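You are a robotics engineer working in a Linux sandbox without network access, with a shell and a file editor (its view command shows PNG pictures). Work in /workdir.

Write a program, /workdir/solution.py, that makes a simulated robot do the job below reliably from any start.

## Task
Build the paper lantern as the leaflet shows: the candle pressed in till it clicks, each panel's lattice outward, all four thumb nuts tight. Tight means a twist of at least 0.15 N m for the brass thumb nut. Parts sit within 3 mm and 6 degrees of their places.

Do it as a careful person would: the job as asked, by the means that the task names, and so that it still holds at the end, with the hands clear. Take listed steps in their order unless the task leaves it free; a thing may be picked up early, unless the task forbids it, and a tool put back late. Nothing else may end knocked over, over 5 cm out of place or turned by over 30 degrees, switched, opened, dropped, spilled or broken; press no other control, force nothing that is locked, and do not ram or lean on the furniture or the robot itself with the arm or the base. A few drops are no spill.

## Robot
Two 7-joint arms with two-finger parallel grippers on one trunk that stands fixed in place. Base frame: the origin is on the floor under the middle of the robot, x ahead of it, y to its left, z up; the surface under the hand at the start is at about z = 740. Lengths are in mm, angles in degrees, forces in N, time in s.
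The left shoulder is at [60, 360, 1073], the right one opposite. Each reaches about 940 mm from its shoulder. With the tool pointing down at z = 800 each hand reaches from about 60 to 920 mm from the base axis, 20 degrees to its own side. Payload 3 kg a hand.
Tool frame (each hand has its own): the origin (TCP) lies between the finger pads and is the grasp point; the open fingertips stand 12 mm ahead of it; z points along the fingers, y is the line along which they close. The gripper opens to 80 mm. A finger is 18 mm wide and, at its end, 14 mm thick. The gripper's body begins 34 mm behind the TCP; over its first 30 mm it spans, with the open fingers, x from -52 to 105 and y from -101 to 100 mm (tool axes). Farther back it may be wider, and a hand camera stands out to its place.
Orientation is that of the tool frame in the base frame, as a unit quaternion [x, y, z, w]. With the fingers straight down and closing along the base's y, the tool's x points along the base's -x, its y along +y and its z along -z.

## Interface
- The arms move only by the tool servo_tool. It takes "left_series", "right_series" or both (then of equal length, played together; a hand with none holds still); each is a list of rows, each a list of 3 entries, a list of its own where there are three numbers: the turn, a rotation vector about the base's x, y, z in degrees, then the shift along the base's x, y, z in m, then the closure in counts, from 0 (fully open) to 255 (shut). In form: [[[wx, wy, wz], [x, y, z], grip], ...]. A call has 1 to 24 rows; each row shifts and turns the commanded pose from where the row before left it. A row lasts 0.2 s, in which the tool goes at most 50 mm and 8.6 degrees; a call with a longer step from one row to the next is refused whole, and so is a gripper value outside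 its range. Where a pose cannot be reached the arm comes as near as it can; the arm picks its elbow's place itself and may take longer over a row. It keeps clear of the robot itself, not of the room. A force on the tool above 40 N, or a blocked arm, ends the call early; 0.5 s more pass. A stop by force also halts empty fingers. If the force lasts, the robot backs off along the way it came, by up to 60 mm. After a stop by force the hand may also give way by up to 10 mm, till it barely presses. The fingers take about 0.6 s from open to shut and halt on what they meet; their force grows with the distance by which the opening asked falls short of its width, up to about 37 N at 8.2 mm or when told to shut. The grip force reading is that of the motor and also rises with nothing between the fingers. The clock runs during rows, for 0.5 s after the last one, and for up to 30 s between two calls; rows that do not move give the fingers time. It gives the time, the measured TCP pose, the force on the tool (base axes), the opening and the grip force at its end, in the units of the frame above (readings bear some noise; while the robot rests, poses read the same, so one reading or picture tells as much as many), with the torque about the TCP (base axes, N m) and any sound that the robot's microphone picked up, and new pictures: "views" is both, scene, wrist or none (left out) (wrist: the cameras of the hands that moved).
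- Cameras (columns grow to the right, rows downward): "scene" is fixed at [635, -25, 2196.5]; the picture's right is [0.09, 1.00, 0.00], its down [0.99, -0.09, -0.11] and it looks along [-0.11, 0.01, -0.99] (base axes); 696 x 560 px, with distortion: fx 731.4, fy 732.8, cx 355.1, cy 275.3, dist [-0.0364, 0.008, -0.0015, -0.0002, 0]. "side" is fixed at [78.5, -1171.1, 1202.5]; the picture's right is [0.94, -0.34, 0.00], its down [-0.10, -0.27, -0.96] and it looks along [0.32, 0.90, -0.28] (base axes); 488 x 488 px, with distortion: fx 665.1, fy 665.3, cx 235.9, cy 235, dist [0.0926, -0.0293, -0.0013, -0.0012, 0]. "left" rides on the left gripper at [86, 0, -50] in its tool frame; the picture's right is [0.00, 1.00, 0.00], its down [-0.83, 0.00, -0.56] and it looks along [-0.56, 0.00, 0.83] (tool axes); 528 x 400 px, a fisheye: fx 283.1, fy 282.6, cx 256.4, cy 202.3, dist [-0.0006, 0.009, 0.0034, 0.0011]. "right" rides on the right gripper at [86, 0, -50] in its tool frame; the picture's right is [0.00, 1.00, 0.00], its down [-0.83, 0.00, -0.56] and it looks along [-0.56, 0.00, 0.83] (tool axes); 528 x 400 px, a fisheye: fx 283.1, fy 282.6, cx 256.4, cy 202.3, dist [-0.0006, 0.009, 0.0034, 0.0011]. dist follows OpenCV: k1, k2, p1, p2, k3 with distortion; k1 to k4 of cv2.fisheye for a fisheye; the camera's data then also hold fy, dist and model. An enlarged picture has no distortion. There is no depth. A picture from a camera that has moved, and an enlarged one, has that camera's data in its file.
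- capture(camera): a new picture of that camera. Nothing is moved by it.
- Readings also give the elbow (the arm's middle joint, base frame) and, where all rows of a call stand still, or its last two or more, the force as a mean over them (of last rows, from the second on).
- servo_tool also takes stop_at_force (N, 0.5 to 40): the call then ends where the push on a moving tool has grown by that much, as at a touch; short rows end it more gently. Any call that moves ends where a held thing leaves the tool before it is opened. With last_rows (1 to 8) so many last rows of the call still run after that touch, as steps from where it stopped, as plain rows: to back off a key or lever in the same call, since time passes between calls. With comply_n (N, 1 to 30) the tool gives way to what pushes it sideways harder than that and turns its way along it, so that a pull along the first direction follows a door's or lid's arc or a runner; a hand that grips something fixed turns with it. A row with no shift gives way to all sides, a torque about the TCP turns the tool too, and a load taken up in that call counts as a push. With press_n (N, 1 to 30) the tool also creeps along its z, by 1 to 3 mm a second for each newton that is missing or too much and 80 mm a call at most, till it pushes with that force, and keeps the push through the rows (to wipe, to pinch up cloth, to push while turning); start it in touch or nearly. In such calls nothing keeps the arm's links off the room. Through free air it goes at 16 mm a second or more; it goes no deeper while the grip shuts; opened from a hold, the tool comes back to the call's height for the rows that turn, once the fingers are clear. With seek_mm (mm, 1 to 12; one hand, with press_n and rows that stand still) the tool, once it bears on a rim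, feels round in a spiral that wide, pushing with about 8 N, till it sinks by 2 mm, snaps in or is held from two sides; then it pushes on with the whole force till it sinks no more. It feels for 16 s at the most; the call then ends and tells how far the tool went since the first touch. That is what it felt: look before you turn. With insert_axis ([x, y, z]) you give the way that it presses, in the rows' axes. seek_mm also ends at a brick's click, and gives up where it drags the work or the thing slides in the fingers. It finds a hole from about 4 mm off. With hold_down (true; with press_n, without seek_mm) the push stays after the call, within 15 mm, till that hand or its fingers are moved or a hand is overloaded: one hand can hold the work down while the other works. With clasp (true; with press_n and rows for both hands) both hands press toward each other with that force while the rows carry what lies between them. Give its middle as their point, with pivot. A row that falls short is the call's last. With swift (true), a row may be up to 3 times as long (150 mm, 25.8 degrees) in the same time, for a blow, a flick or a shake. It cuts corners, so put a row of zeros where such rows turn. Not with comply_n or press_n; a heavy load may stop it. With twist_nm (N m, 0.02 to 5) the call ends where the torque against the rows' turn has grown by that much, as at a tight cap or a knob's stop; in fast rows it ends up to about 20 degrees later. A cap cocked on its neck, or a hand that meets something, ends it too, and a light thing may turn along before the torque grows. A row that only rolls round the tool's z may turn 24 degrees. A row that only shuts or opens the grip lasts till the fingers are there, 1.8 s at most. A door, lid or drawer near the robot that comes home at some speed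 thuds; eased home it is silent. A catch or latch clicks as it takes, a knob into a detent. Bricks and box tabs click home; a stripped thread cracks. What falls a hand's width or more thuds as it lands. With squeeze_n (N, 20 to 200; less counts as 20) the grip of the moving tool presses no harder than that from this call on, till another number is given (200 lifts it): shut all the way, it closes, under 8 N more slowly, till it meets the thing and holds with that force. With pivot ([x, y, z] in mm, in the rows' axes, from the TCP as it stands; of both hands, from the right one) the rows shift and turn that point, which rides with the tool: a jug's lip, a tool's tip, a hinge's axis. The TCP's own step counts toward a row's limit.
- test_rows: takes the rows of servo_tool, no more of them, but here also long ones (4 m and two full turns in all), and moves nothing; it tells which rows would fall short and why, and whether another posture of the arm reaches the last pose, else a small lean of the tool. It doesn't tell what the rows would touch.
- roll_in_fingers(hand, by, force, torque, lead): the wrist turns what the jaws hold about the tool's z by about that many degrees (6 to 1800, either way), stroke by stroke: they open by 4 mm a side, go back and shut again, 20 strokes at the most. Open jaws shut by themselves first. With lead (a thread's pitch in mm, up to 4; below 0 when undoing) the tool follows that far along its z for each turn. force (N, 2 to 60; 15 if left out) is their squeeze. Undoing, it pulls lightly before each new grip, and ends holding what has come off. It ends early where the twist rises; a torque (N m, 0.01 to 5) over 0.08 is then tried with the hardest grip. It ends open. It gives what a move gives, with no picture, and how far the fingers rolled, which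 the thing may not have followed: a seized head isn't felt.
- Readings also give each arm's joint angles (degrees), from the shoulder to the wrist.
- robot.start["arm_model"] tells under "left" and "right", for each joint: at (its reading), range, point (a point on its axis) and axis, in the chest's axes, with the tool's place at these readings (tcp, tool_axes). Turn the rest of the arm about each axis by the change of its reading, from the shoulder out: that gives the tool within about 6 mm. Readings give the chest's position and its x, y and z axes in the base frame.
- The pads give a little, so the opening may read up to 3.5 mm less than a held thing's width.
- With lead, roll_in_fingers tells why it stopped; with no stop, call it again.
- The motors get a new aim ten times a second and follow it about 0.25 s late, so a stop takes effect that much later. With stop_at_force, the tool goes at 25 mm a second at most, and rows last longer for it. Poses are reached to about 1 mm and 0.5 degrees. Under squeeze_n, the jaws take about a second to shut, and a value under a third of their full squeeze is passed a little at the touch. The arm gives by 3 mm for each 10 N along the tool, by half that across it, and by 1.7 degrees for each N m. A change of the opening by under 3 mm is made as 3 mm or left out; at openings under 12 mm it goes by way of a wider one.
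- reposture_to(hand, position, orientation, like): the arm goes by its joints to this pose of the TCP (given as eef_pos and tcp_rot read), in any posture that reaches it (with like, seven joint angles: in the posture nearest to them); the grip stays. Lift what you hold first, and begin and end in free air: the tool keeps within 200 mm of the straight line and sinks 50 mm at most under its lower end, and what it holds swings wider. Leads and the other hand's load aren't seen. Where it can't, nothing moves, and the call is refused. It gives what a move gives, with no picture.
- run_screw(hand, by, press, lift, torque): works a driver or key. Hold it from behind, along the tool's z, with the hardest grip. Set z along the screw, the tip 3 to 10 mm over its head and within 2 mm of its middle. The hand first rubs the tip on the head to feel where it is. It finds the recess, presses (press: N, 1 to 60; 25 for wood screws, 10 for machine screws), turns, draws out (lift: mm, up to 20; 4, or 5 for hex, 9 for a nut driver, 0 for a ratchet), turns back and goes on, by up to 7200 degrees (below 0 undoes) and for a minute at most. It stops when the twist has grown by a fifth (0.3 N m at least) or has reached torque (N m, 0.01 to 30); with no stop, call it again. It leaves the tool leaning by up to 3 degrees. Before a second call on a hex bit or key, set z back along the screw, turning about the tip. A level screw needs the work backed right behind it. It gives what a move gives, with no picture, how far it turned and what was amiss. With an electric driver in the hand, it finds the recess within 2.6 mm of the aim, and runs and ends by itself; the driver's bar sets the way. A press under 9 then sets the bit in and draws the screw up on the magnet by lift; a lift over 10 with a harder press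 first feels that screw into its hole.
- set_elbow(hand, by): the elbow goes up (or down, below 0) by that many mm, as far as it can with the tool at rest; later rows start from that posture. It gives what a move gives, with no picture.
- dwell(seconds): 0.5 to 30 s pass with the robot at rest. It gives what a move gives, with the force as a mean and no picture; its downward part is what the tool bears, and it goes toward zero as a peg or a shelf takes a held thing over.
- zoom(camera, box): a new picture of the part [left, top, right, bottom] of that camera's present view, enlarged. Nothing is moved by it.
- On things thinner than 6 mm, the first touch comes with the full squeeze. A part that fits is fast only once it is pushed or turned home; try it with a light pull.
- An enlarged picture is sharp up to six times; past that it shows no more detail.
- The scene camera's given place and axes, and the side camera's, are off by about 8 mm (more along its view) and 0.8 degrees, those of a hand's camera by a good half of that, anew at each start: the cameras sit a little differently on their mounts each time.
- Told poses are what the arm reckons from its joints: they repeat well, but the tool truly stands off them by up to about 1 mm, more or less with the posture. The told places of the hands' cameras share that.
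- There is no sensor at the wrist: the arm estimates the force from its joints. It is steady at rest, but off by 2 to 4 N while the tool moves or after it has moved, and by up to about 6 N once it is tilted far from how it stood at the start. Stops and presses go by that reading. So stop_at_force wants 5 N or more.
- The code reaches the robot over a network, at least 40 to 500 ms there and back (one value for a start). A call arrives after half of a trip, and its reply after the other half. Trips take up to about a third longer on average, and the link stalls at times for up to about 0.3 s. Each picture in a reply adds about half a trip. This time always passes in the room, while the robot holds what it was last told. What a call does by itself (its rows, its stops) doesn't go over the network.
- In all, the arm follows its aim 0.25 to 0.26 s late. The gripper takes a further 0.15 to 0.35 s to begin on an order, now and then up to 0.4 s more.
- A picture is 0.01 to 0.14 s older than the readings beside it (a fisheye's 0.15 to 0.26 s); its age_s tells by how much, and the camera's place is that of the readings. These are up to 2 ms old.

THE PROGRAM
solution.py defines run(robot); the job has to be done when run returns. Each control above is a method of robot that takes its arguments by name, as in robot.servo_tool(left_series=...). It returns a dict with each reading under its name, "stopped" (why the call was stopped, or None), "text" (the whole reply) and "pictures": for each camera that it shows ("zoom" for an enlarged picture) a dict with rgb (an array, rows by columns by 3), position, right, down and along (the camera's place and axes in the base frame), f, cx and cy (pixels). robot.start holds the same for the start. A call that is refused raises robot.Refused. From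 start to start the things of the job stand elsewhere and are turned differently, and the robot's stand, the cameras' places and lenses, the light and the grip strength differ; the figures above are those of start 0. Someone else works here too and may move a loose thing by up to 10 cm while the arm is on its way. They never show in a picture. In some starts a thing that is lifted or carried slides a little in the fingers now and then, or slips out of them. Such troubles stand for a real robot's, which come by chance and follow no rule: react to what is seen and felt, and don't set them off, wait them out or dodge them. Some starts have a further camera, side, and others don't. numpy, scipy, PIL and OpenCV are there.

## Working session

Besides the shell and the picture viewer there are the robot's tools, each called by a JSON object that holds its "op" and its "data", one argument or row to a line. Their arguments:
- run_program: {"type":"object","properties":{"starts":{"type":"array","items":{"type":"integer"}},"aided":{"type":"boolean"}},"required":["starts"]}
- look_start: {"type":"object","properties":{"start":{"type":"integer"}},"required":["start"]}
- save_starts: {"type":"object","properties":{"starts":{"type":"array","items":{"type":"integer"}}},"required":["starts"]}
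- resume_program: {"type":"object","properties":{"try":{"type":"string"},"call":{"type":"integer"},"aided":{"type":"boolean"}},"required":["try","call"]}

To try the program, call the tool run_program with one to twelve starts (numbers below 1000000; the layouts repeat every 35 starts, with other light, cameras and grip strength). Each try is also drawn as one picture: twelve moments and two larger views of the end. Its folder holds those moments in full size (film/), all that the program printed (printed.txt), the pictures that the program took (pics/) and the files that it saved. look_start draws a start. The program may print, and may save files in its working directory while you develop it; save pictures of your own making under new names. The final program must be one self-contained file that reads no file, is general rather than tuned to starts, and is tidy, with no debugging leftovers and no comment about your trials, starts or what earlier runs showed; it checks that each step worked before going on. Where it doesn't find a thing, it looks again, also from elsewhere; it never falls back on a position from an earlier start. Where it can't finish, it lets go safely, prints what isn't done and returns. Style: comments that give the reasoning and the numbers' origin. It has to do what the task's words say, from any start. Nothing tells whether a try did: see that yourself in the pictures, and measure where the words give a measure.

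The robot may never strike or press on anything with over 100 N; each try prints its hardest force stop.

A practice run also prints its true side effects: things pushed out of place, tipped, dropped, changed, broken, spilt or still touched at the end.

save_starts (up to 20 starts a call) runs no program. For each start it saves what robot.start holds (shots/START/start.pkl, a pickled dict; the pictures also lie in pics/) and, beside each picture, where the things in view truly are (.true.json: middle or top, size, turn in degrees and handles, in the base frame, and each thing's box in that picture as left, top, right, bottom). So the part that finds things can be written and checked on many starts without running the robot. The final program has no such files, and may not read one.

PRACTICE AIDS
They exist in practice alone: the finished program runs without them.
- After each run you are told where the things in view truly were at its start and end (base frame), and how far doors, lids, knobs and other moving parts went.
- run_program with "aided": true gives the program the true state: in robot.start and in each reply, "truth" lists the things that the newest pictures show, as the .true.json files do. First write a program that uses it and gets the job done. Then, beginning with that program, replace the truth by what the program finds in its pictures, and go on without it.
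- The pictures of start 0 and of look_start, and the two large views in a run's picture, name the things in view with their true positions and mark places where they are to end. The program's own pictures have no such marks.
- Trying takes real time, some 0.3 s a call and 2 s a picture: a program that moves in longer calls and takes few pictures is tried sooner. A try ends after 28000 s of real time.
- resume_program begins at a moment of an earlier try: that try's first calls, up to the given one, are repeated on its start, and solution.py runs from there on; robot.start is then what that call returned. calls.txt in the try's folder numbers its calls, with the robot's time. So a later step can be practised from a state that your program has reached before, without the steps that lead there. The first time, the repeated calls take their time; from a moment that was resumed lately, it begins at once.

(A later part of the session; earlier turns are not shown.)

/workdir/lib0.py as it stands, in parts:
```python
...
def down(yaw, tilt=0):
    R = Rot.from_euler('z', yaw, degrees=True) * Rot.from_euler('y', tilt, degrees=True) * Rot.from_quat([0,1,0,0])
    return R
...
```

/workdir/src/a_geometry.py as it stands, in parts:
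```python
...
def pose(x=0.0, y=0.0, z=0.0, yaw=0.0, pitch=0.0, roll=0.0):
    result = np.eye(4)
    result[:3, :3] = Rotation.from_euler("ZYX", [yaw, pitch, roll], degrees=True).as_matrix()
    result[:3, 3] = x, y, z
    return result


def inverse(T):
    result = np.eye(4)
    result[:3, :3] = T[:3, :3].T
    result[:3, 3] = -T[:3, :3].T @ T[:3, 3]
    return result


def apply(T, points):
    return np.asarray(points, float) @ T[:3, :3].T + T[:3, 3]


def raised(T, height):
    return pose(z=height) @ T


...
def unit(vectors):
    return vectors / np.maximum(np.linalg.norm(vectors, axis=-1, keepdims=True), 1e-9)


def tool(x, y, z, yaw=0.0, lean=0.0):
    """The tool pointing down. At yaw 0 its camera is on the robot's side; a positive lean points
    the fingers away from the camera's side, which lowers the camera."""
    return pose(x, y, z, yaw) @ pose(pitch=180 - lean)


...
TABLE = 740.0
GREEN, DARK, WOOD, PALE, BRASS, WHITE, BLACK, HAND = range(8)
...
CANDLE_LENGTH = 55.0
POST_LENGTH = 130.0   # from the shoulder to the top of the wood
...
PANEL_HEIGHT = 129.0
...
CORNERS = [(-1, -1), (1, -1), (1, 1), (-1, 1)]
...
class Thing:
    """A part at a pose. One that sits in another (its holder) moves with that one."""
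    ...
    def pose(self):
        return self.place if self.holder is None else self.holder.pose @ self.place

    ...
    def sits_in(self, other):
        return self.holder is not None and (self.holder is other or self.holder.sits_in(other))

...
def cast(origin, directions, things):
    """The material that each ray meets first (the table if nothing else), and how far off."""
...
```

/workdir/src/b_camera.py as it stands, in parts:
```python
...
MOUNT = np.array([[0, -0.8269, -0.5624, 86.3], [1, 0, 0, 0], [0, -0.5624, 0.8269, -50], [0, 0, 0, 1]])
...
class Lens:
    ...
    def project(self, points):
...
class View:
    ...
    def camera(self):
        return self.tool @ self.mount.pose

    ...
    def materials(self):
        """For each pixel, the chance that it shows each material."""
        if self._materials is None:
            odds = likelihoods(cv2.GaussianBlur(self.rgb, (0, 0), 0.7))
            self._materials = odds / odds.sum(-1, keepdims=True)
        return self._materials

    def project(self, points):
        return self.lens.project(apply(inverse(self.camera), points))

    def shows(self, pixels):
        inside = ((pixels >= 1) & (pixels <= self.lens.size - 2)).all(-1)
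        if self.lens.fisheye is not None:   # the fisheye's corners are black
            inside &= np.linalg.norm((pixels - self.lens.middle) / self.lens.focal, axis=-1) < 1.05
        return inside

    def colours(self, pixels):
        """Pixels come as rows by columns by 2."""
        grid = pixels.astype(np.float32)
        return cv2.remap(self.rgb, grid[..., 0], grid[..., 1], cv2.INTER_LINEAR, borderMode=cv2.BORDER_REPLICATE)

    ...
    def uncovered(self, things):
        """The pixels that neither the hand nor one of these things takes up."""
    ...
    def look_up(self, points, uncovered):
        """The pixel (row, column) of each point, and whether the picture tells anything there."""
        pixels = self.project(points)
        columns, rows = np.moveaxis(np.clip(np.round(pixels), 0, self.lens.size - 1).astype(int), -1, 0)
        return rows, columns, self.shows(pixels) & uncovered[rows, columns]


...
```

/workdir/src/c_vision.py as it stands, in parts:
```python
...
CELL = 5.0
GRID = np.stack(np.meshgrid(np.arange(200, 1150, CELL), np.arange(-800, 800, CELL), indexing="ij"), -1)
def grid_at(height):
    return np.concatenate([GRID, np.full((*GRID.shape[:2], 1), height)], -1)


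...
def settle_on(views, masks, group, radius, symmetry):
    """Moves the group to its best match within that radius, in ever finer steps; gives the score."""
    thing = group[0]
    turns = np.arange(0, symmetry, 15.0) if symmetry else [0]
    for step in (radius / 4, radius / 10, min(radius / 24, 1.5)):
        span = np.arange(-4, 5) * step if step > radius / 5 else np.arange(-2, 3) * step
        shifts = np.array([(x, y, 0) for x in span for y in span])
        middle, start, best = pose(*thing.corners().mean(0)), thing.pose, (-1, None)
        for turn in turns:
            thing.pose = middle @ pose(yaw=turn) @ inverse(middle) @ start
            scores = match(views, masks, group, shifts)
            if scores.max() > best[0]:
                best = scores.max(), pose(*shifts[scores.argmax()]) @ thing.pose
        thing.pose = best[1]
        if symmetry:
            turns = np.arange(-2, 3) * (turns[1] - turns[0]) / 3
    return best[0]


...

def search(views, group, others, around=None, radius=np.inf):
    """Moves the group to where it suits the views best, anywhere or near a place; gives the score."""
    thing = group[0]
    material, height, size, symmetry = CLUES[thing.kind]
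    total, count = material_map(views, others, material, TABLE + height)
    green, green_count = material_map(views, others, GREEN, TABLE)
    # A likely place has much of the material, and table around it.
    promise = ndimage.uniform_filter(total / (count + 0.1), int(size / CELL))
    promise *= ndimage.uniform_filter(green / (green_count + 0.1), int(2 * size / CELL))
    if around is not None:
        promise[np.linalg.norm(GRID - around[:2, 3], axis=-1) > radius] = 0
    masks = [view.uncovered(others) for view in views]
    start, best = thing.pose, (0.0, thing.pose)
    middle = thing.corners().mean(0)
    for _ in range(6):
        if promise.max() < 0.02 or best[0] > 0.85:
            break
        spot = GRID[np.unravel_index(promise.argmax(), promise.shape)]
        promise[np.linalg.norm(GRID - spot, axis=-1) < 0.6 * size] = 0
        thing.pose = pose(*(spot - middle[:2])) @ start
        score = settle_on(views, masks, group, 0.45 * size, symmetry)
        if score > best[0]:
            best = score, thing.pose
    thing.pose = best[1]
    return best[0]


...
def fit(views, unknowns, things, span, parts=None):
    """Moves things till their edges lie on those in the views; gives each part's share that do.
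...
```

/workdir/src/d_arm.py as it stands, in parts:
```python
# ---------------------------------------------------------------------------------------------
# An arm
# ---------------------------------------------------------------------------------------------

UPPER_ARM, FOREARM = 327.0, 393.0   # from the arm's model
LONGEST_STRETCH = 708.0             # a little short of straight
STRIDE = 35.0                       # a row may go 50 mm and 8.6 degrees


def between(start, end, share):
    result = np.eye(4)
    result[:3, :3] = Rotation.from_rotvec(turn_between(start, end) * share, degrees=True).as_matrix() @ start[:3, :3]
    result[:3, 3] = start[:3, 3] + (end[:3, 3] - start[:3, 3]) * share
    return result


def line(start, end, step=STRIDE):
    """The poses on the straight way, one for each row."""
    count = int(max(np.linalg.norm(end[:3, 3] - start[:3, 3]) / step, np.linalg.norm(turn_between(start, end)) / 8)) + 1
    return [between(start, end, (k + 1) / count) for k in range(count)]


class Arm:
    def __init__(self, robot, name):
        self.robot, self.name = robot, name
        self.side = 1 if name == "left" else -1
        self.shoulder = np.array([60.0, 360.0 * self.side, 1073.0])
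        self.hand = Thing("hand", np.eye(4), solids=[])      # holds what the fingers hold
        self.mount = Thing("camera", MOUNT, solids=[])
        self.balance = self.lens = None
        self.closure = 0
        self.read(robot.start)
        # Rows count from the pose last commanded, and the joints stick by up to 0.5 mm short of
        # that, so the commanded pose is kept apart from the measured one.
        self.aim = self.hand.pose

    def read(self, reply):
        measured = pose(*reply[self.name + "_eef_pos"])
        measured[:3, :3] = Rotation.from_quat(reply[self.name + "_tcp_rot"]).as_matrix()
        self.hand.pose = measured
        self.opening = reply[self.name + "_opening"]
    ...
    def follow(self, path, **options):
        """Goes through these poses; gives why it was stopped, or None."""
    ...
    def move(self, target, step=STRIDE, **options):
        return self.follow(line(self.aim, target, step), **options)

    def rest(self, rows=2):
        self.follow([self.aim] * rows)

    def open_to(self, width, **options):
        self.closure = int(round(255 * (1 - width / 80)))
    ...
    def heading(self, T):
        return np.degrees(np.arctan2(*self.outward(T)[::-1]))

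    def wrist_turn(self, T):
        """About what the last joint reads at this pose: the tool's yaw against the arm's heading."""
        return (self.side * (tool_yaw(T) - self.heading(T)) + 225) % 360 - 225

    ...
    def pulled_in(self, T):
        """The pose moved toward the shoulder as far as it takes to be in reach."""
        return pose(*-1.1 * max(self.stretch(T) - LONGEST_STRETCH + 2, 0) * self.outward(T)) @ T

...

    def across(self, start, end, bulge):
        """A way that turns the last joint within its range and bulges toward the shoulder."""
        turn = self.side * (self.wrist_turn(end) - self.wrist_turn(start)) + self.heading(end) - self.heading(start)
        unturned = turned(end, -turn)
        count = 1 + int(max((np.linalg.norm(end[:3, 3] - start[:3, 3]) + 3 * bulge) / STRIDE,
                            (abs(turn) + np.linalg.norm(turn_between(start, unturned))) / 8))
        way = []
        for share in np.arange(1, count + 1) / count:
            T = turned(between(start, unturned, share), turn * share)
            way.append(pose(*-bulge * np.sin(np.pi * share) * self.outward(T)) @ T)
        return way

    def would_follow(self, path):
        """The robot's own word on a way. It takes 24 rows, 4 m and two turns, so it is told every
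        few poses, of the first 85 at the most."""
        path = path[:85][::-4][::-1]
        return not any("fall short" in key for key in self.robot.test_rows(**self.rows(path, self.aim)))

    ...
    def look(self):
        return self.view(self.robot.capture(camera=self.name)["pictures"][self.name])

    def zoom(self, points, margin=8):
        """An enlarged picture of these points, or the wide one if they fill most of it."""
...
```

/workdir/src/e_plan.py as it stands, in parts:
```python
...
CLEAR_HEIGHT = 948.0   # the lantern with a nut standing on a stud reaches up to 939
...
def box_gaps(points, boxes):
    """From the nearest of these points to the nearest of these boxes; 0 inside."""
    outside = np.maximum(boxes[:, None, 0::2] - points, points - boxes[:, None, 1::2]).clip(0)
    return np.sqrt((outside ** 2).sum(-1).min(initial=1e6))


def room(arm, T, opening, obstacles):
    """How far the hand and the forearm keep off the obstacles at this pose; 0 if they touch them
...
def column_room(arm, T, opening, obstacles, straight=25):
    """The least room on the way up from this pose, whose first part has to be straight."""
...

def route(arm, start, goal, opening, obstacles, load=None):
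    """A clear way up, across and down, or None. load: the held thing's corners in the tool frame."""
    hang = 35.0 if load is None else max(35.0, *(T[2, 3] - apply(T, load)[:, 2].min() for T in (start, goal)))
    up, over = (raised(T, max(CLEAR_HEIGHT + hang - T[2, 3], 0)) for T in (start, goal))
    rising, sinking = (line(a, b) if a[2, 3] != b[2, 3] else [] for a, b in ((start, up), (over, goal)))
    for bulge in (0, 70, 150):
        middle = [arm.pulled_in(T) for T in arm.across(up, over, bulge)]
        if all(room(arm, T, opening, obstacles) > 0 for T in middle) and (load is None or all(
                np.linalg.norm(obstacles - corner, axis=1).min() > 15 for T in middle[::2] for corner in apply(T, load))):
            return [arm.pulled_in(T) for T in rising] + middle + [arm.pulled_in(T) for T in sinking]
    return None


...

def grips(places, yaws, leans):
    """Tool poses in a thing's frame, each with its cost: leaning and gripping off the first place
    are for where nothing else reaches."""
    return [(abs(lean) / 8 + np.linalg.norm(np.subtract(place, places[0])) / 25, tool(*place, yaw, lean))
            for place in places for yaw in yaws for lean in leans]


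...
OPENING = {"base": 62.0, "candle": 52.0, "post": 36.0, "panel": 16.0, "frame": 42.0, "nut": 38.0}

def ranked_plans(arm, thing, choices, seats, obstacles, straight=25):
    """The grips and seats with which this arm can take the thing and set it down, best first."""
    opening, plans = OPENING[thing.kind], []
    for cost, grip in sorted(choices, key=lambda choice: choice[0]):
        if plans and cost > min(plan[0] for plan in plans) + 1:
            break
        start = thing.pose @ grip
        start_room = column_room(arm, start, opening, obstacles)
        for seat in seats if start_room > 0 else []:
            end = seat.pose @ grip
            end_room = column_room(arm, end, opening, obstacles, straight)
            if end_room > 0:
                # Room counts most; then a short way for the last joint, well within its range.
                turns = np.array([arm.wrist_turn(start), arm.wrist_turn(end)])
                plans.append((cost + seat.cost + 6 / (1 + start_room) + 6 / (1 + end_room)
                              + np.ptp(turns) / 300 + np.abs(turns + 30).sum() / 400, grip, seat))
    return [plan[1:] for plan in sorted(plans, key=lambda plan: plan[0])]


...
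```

```bash
cd /workdir; python3 - <<'E'
import re
s=open('src/d_arm.py').read()
s=s.replace('''def between(start, end, share):''','''class Setback(Exception):
    """A step did not work out; it may be tried again."""


def between(start, end, share):''')
s=s.replace('''    def rest(self, rows=2):
        self.follow([self.aim] * rows)

''','''    def travel(self, path):
        """Along a way that is meant to be free, till the arm is at rest."""
        stopped = self.follow([*path, path[-1]])
        if stopped:
            raise Setback(f"the {self.name} arm was stopped on its way: {stopped}")
        if np.linalg.norm(self.hand.pose[:3, 3] - self.aim[:3, 3]) > 8:
            self.aim = self.hand.pose
            raise Setback(f"the {self.name} arm fell short of its goal")

    def steer_to(self, target, point=(0, 0, 0), tolerance=0.35):
        """Brings a point that rides with the tool over its place at the target pose. The joints
        stick short of their aim, so the aim is shifted by most of what is still missing."""
        lag = self.aim[:3, 3] - self.hand.pose[:3, 3]
        aim = pose(*lag) @ target
        for _ in range(6):
            stopped = self.follow([*line(self.aim, aim, 10), aim])
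            if stopped:
                raise Setback(f"the {self.name} arm was stopped while it lined up: {stopped}")
            miss = apply(target, point) - apply(self.hand.pose, point)
            if np.linalg.norm(miss[:2]) < tolerance:
                break
            aim = pose(*0.7 * miss.clip(-3, 3)) @ aim

    def sink_to(self, target, force):
        """Straight down to the target's height or till it pushes with that force; gives how far
        over the target it ended."""
        self.move(raised(self.aim, target[2, 3] - self.hand.pose[2, 3]), 5, stop_at_force=force)
        return self.hand.pose[2, 3] - target[2, 3]

''')
s=s.replace('''    def across(self, start, end, bulge):
        """A way that turns the last joint within its range and bulges toward the shoulder."""''','''    def across(self, start, end, bulge):
        """A way that turns the last joint within its range and bulges by this much (x, y)."""''')
s=s.replace("+ 3 * bulge) / STRIDE","+ 3 * np.linalg.norm(bulge)) / STRIDE")
s=s.replace("pose(*-bulge * np.sin(np.pi * share) * self.outward(T)) @ T","pose(*bulge * np.sin(np.pi * share)) @ T")
s=s.replace('''    def would_follow(self, path):''','''    def lookout(self, point, turn, height, short=86.0):
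        """The upright tool at this wrist turn and height, its camera that far short of the point."""
        yaw = self.heading(pose(*point)) + self.side * turn
        return self.pulled_in(pose(*point[:2], height, yaw) @ tool(MOUNT[0, 3] - short, 0, 0))

    def would_follow(self, path):''')
open('src/d_arm.py','w').write(s)

s=open('src/e_plan.py').read()
a=s.index('def route('); b=s.index('def grips(')
s=s[:a]+'''def load_room(load, T, obstacles):
    """How far the box around a thing keeps off the obstacles when the thing is at this pose."""
    corners = np.concatenate([solid.corners for solid in load.solids])
    near = obstacles[np.linalg.norm(obstacles - T[:3, 3], axis=1) < 200]
    return box_gaps(apply(inverse(T), near), np.c_[corners.min(0), corners.max(0)].reshape(1, 6))


def route(arm, start, goal, opening, obstacles, load=None, grip=None):
    """A clear way up, across and down, or None. load: what is held, with the tool at grip in its frame."""
    hang, floors = 35.0, [CLEAR_HEIGHT]
    if load is not None:
        corners = apply(inverse(load.pose @ grip), load.corners())
        hang = max(12.0, *(T[2, 3] - apply(T, corners)[:, 2].min() for T in (start, goal)))
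        floors = [TABLE + 45, TABLE + 110, CLEAR_HEIGHT]   # what is carried low cannot fall far
    inward = -arm.outward(between(start, goal, 0.5))
    aside = unit(goal[:2, 3] - start[:2, 3])[::-1] * [1, -1]
    for floor in floors:
        up, over = (raised(T, max(floor + hang - T[2, 3], 0)) for T in (start, goal))
        rising, sinking = (line(a, b) if a[2, 3] != b[2, 3] else [] for a, b in ((start, up), (over, goal)))
        margin = 0 if floor == CLEAR_HEIGHT else 12
        for bulge in (0 * inward, 70 * inward, 60 * aside, -60 * aside, 150 * inward):
            middle = arm.across(up, over, bulge)
            way = [arm.pulled_in(T) for T in rising + middle + sinking]
            margins = [0] * len(rising) + [margin] * len(middle) + [0] * len(sinking)
            if all(room(arm, T, opening, obstacles) > least
                   and (load is None or load_room(load, T @ inverse(grip), obstacles) > 2 + least)
                   for T, least in zip(way, margins)):
                return way
    return None


'''+s[b:]
a=s.index('def ranked_plans(')
s=s[:a]+'''# Heights over its seat at which a part is lined up: just over where it first meets anything.
# A panel has to pass the studs' tips first, then the tops of the grooves.
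LINE_UP = {"candle": (22,), "post": (24,), "panel": (158, 134), "frame": (27,), "nut": (13,)}


class Seat(Thing):
    """Where a part is to go, in the lantern or on the table, and what speaks against this place."""

    def __init__(self, place, holder=None, cost=0.0):
        super().__init__("seat", place, holder, [])
        self.cost = cost

    def heights(self, kind):
        return (25,) if self.holder is None else LINE_UP[kind]


def plans_for(arm, thing, choices, seats, obstacles):
    """Ways (cost, grip, seat) in which this arm can take the thing and set it down."""
    opening, plans = OPENING[thing.kind], []
    for cost, grip in sorted(choices, key=lambda choice: choice[0]):
        if plans and cost > min(plan[0] for plan in plans):
            break
        start = thing.pose @ grip
        start_room = column_room(arm, start, opening, obstacles)
        for seat in seats if start_room > 0 else []:
            end = seat.pose @ grip
            end_room = column_room(arm, end, opening, obstacles, seat.heights(thing.kind)[0])
            if end_room > 0:
                # Room counts most; then a short way for the last joint, well within its range.
                turns = np.array([arm.wrist_turn(start), arm.wrist_turn(end)])
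                plans.append((cost + seat.cost + 6 / (1 + start_room) + 6 / (1 + end_room)
                              + np.ptp(turns) / 300 + np.abs(turns + 30).sum() / 400, grip, seat))
    return plans
'''
open('src/e_plan.py','w').write(s)

s=open('src/c_vision.py').read()
s=s.replace('''def search(views, group, others, around=None, radius=np.inf):
    """Moves the group to where it suits the views best, anywhere or near a place; gives the score."""''','''def search(views, group, others, where):
    """Moves the group to where it suits the views best among these cells; gives the score."""''')
s=s.replace('''    if around is not None:
        promise[np.linalg.norm(GRID - around[:2, 3], axis=-1) > radius] = 0
''','''    promise *= where
''')
s=s.replace("turns = np.arange(0, symmetry, 15.0) if symmetry else [0]","turns = np.arange(-symmetry / 2, symmetry / 2, 15.0) if symmetry else [0]")
s+='''

# ---------------------------------------------------------------------------------------------
# Which way round a part is
# ---------------------------------------------------------------------------------------------


def brightness(view, points, things):
    """The picture's log brightness at these points, nan where something hides them."""
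    pixels = view.project(points)
    hidden = view.cast(points, things)[1] < np.linalg.norm(points - view.camera[:3, 3], axis=1) - 0.5
    return np.where(view.shows(pixels) & ~hidden, np.log(view.colours(pixels[None])[0].mean(1) + 4), np.nan)


def contrast(view, frame, marks, flank, things):
    """How much these marks differ from what lies flank mm to either side of them, along the frame's
    y; for the marks that the view shows."""
    left, middle, right = (brightness(view, apply(frame, np.add(marks, [0, side * flank, 0])), things)
                           for side in (-1, 0, 1))
    contrasts = np.minimum(np.abs(middle - left), np.abs(middle - right))
    return contrasts[np.isfinite(contrasts)]


def groove_turn(views, post, things):
    """The turn that brings the model's grooves onto the post's, or None if the views don't tell.
    A groove shows as a dark strip in a face and as a dark notch in the top; plain wood varies by
    a few percent. Of two opposite faces just one has a groove."""
    notch = [(x, y, POST_LENGTH) for x in (6.5, 7.5, 8.5) for y in (-1, 0, 1)]
    strip = [(10, y, z) for z in range(30, 125, 10) for y in (-1, 1)]
    evidence = np.zeros(4)
    for side in range(4):
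        for view in views:
            for marks in (notch, strip):
                contrasts = contrast(view, post.pose @ pose(yaw=90 * side), marks, 6.5, things)
                if len(contrasts) > 5:
                    evidence[side] += np.clip(np.median(contrasts) / 0.15 - 1, -1, 1)
    x, y = evidence[:2] - evidence[2:]
    return None if min(abs(x), abs(y)) < 0.6 else np.degrees(np.arctan2(np.sign(y), np.sign(x))) - 45


def wick_turn(views, candle, things):
    """0 if the lying candle's wick is where the model has it, 180 if at the other end, else None.
    It is a pale stub, 5 mm long, against the table."""
    evidence = np.zeros(2)
    for end, (face, outward) in enumerate(((CANDLE_LENGTH, 1), (0, -1))):
        for view in views:
            lines = [contrast(view, candle.pose, [(0, y, face + outward * z) for z in (2.5, 3, 3.5, 4)], 3, things)
                     for y in np.arange(-1.5, 1.6, 0.5)]
            evidence[end] = max([evidence[end]] + [np.median(line) for line in lines if len(line) > 1])
    return None if evidence.max() < 0.1 + 2 * evidence.min() else 180 * evidence.argmax()


def lattice_turn(views, panel, things):
    """0 if the panel's lattice is where the model has it, 180 if on the other face, else None.
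    The lattice has a dark border; the paper covers the other face all over."""
    evidence = []
    for side in (-1, 1):
        border = apply(panel.pose, [(x, 2.25 * side, PANEL_HEIGHT - 4) for x in range(-45, 46, 5)])
        for view in views:
            shades = brightness(view, border, things)
            slant = abs(unit(view.camera[:3, 3] - border[9]) @ panel.pose[:3, 1])
            if np.isfinite(shades).sum() > 8 and slant > 0.25:
                evidence.append(-side * np.clip((np.log(100) - np.nanmedian(shades)) / 0.3, -1, 1))
    return None if abs(sum(evidence)) < 0.6 else 180 * (sum(evidence) < 0)
'''
open('src/c_vision.py','w').write(s)
E
cat > src/f_bench.py <<'E'
# ---------------------------------------------------------------------------------------------
# What is where on the table
# ---------------------------------------------------------------------------------------------

LYING = pose(z=18, pitch=90) @ pose(z=-CANDLE_LENGTH / 2)   # the candle on its side
ON_TABLE = (5, 5, 1.2, 0, 0, 4)   # the arm's own reckoning of heights is off by a millimetre or two
# How far a part may be off its place in what holds it, along and about its own axes.
PLAY = {"post": (0.5, 0.5, 0, 0.5, 0.5, 2), "panel": (2, 0.5, 0, 2, 0, 1), "frame": (1, 1, 0, 0, 0, 1),
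        "candle": (1, 1, 0, 1, 1, 0), "nut": (0.5, 0.5, 0, 0, 0, 0)}
SEEN = 0.55   # the share of its edges that a part shows where it truly is; a wrong place gives 0.3 or less


class Bench:
    """The parts, the room around them, and the arms' ways through it."""

    def __init__(self, robot):
        self.arms = [Arm(robot, "right"), Arm(robot, "left")]
        self.things = []
        self.clutter = np.empty((0, 3))              # the surface of whatever else stands on the table
        self.table = np.ones(GRID.shape[:2], bool)   # the cells that are bare, or bear one of the things
        self.overview = []

    def of_kind(self, kind):
        return [thing for thing in self.things if thing.kind == kind]

    def group(self, thing):
        return [thing] + [other for other in self.things if other.sits_in(thing)]

    def others(self, thing):
        return [other for other in self.things if other is not thing and not other.sits_in(thing)]

    def load(self, arm):
        return next((thing for thing in self.things if thing.holder is arm.hand), None)

    def obstacles(self, without=None):
        return np.concatenate([self.clutter] + [apply(thing.pose, solid.surface)
                                                for thing in self.others(without) for solid in thing.solids])

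    # ---- Ways

    def go(self, arm, goal):
        load = self.load(arm)
        grip = None if load is None else inverse(load.place)
        obstacles = self.obstacles(load) if load else self.obstacles(arm.hand)
        way = route(arm, arm.aim, goal, max(arm.opening, 80 * (1 - arm.closure / 255)), obstacles, load, grip)
        if way is None:
            raise Setback(f"the {arm.name} arm has no clear way")
        arm.travel(way)

    def park(self, arm):
        """High and off to its own side, out of the other arm's way and of its camera's sight."""
        place = tool(400, 560 * arm.side, 1120)
        if np.linalg.norm(arm.aim[:3, 3] - place[:3, 3]) > 20:
            self.go(arm, place)

    def use(self, arm):
        for other in self.arms:
            if other is not arm:
                self.park(other)
        return arm

    def nearest_arm(self, T):
        return min(self.arms, key=lambda arm: np.linalg.norm(T[:2, 3] - arm.shoulder[:2]))

    # ---- Looking around

    def look_around(self, shift=0):
        """Wide views of all the table from high up, each hand from its own side and the middle."""
        views = []
        for arm in self.arms:
            self.use(arm)
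            for x, y in ((560, 290), (630, 50)):
                self.go(arm, tool(x - shift, (y + shift) * arm.side, 1200, lean=-20))
                views.append(arm.look())
        return views

    def chart(self, smallest):
        """Marks as clutter what the overview shows neither as table nor as a known thing, if it is
        this wide. Its height isn't seen: it is taken to be 90 mm at its near edge and to rise from
        there as the leaflet does, at 60 degrees and to 280 mm."""
        green, shown = np.zeros(GRID.shape[:2]), np.zeros(GRID.shape[:2], bool)
        for view in self.overview:
            rows, columns, seen = view.look_up(grid_at(TABLE), view.uncovered(self.things))
            green, shown = np.maximum(green, view.materials[rows, columns, GREEN] * seen), shown | seen
        bare = green > 0.5
        foreign = ndimage.binary_opening(shown & ~bare, np.ones([int(smallest / CELL)] * 2))
        near_things = np.min([self.gap_to(thing) for thing in self.things], 0) < 30
        self.table = (shown | near_things) & ~foreign
        behind = np.cumsum(bare, 0) > 10   # not the floor before the table
        depth = np.arange(len(GRID))[:, None]
        depth = depth - np.maximum.accumulate(depth * ~foreign, 0)
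        heights = (np.minimum(90 + 1.75 * CELL * depth, 280) * (foreign & behind))[::3, ::3]
        inner = ndimage.minimum_filter(heights, 3)
        self.clutter = np.concatenate([grid_at(TABLE + z)[::3, ::3][(heights >= z) & (inner < z + 20)]
                                       for z in range(10, 290, 20)])

    @staticmethod
    def gap_to(thing):
        """From each cell to the thing's outline, as seen from above."""
        cells = np.round((thing.corners()[:, :2] - GRID[0, 0]) / CELL).astype(np.int32)
        outside = cv2.fillConvexPoly(np.ones(GRID.shape[:2], np.uint8), cv2.convexHull(cells[:, ::-1].copy()), 0)
        return ndimage.distance_transform_edt(outside) * CELL

    def survey(self):
        """Finds the large things, learns from the base how the cameras sit, then finds the rest."""
        self.overview = self.look_around()
        post_stand, panel_stand = Thing("post stand", pose(z=TABLE)), Thing("panel stand", pose(z=TABLE, yaw=-90))
        self.add(post_stand, *[Thing("post", pose(30 * i, 30 * j, 28), post_stand) for i, j in CORNERS])
        self.add(panel_stand, *[Thing("panel", pose(0, y, 8), panel_stand) for y in (-60, -20, 20, 60)])
        self.base = self.add(Thing("base", pose(z=TABLE)))
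        self.chart(55)
        for arm in self.arms[::-1]:
            self.calibrate(self.use(arm))
        for stand in (post_stand, panel_stand):
            self.measure(self.overview, stand, 10)
        self.add(Thing("frame", pose(z=TABLE)))
        self.add(Thing("candle", pose(z=TABLE) @ LYING))
        while len(self.of_kind("nut")) < 4:
            self.add(Thing("nut", pose(z=TABLE)))
        self.chart(20)

    def calibrate(self, arm):
        """A camera sits on its mount some 5 mm and half a degree off what is told. Views of the
        base from two heights and four sides agree only with the true mount."""
        views = []
        for turn, height in ((0, 1150), (90, 985), (0, 985), (-90, 985), (-180, 1050)):
            self.go(arm, arm.lookout(self.base.middle(), turn, height))
            views.append(arm.zoom(self.base.corners()))
        unknowns = [(self.base, (5, 5, 0, 0, 0, 3)), (arm.mount, (4, 4, 4, 0.5, 0.5, 0.5))]
        if fit(views, unknowns, self.things, 12, [self.base])[0] < SEEN:
            raise Setback("the views of the base don't agree")

    # ---- Finding and measuring one thing

    def measure(self, views, thing, span=6):
        """Fits the thing, and what it stands in, to the views; tells whether they show it there."""
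        chain = [thing]
        while chain[-1].holder is not None:
            chain.append(chain[-1].holder)
        root = chain.pop()
        before = [(part, part.place) for part in (root, *chain)]
        root.pose = raised(root.pose, TABLE - root.corners()[:, 2].min())
        unknowns = [(root, ON_TABLE, pose(*root.middle()))] + [(part, PLAY[part.kind]) for part in chain]
        parts = [thing] + [part for part in self.group(root) if part is not thing]
        found = fit(views, unknowns, self.things, span, parts)[0] > SEEN
        if not found:
            for part, place in before:
                part.place = place
        return found

    def spot(self, views, thing, where):
        """Searches these cells for a thing that stands on the table; tells whether it is there."""
        before = thing.pose
        if search(views, self.group(thing), self.others(thing), where) > 0.55 and self.measure(views, thing, 8):
            return True
        thing.pose = before
        return False

    def add(self, thing, *contents):
        """Finds a new thing in the overview, or else in views from elsewhere."""
        self.things += [thing, *contents]
        if not self.spot(self.overview, thing, self.table):
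            self.find_anywhere(thing)
        return thing

    def find_anywhere(self, thing):
        for shift in (100, -40):
            if self.spot(self.look_around(shift), thing, self.table):
                return
        raise Setback(f"the {thing.kind} is not to be seen")

    def find_again(self, arm, thing):
        """For a thing that isn't where it was: someone may have moved it by up to 100 mm."""
        while thing.holder is not None:
            thing = thing.holder
        middle, views = thing.middle(), []
        near = self.table & (np.linalg.norm(GRID - middle[:2], axis=-1) < 160)
        for turn in (0, -70, 70):
            self.go(arm, arm.lookout(middle, turn, 1120))
            views.append(arm.look())
            if self.spot(views, thing, near):
                return
        if self.load(arm):
            raise Setback(f"the {thing.kind} is not where it was")
        self.find_anywhere(thing)
E
```

```text
(no output)
```

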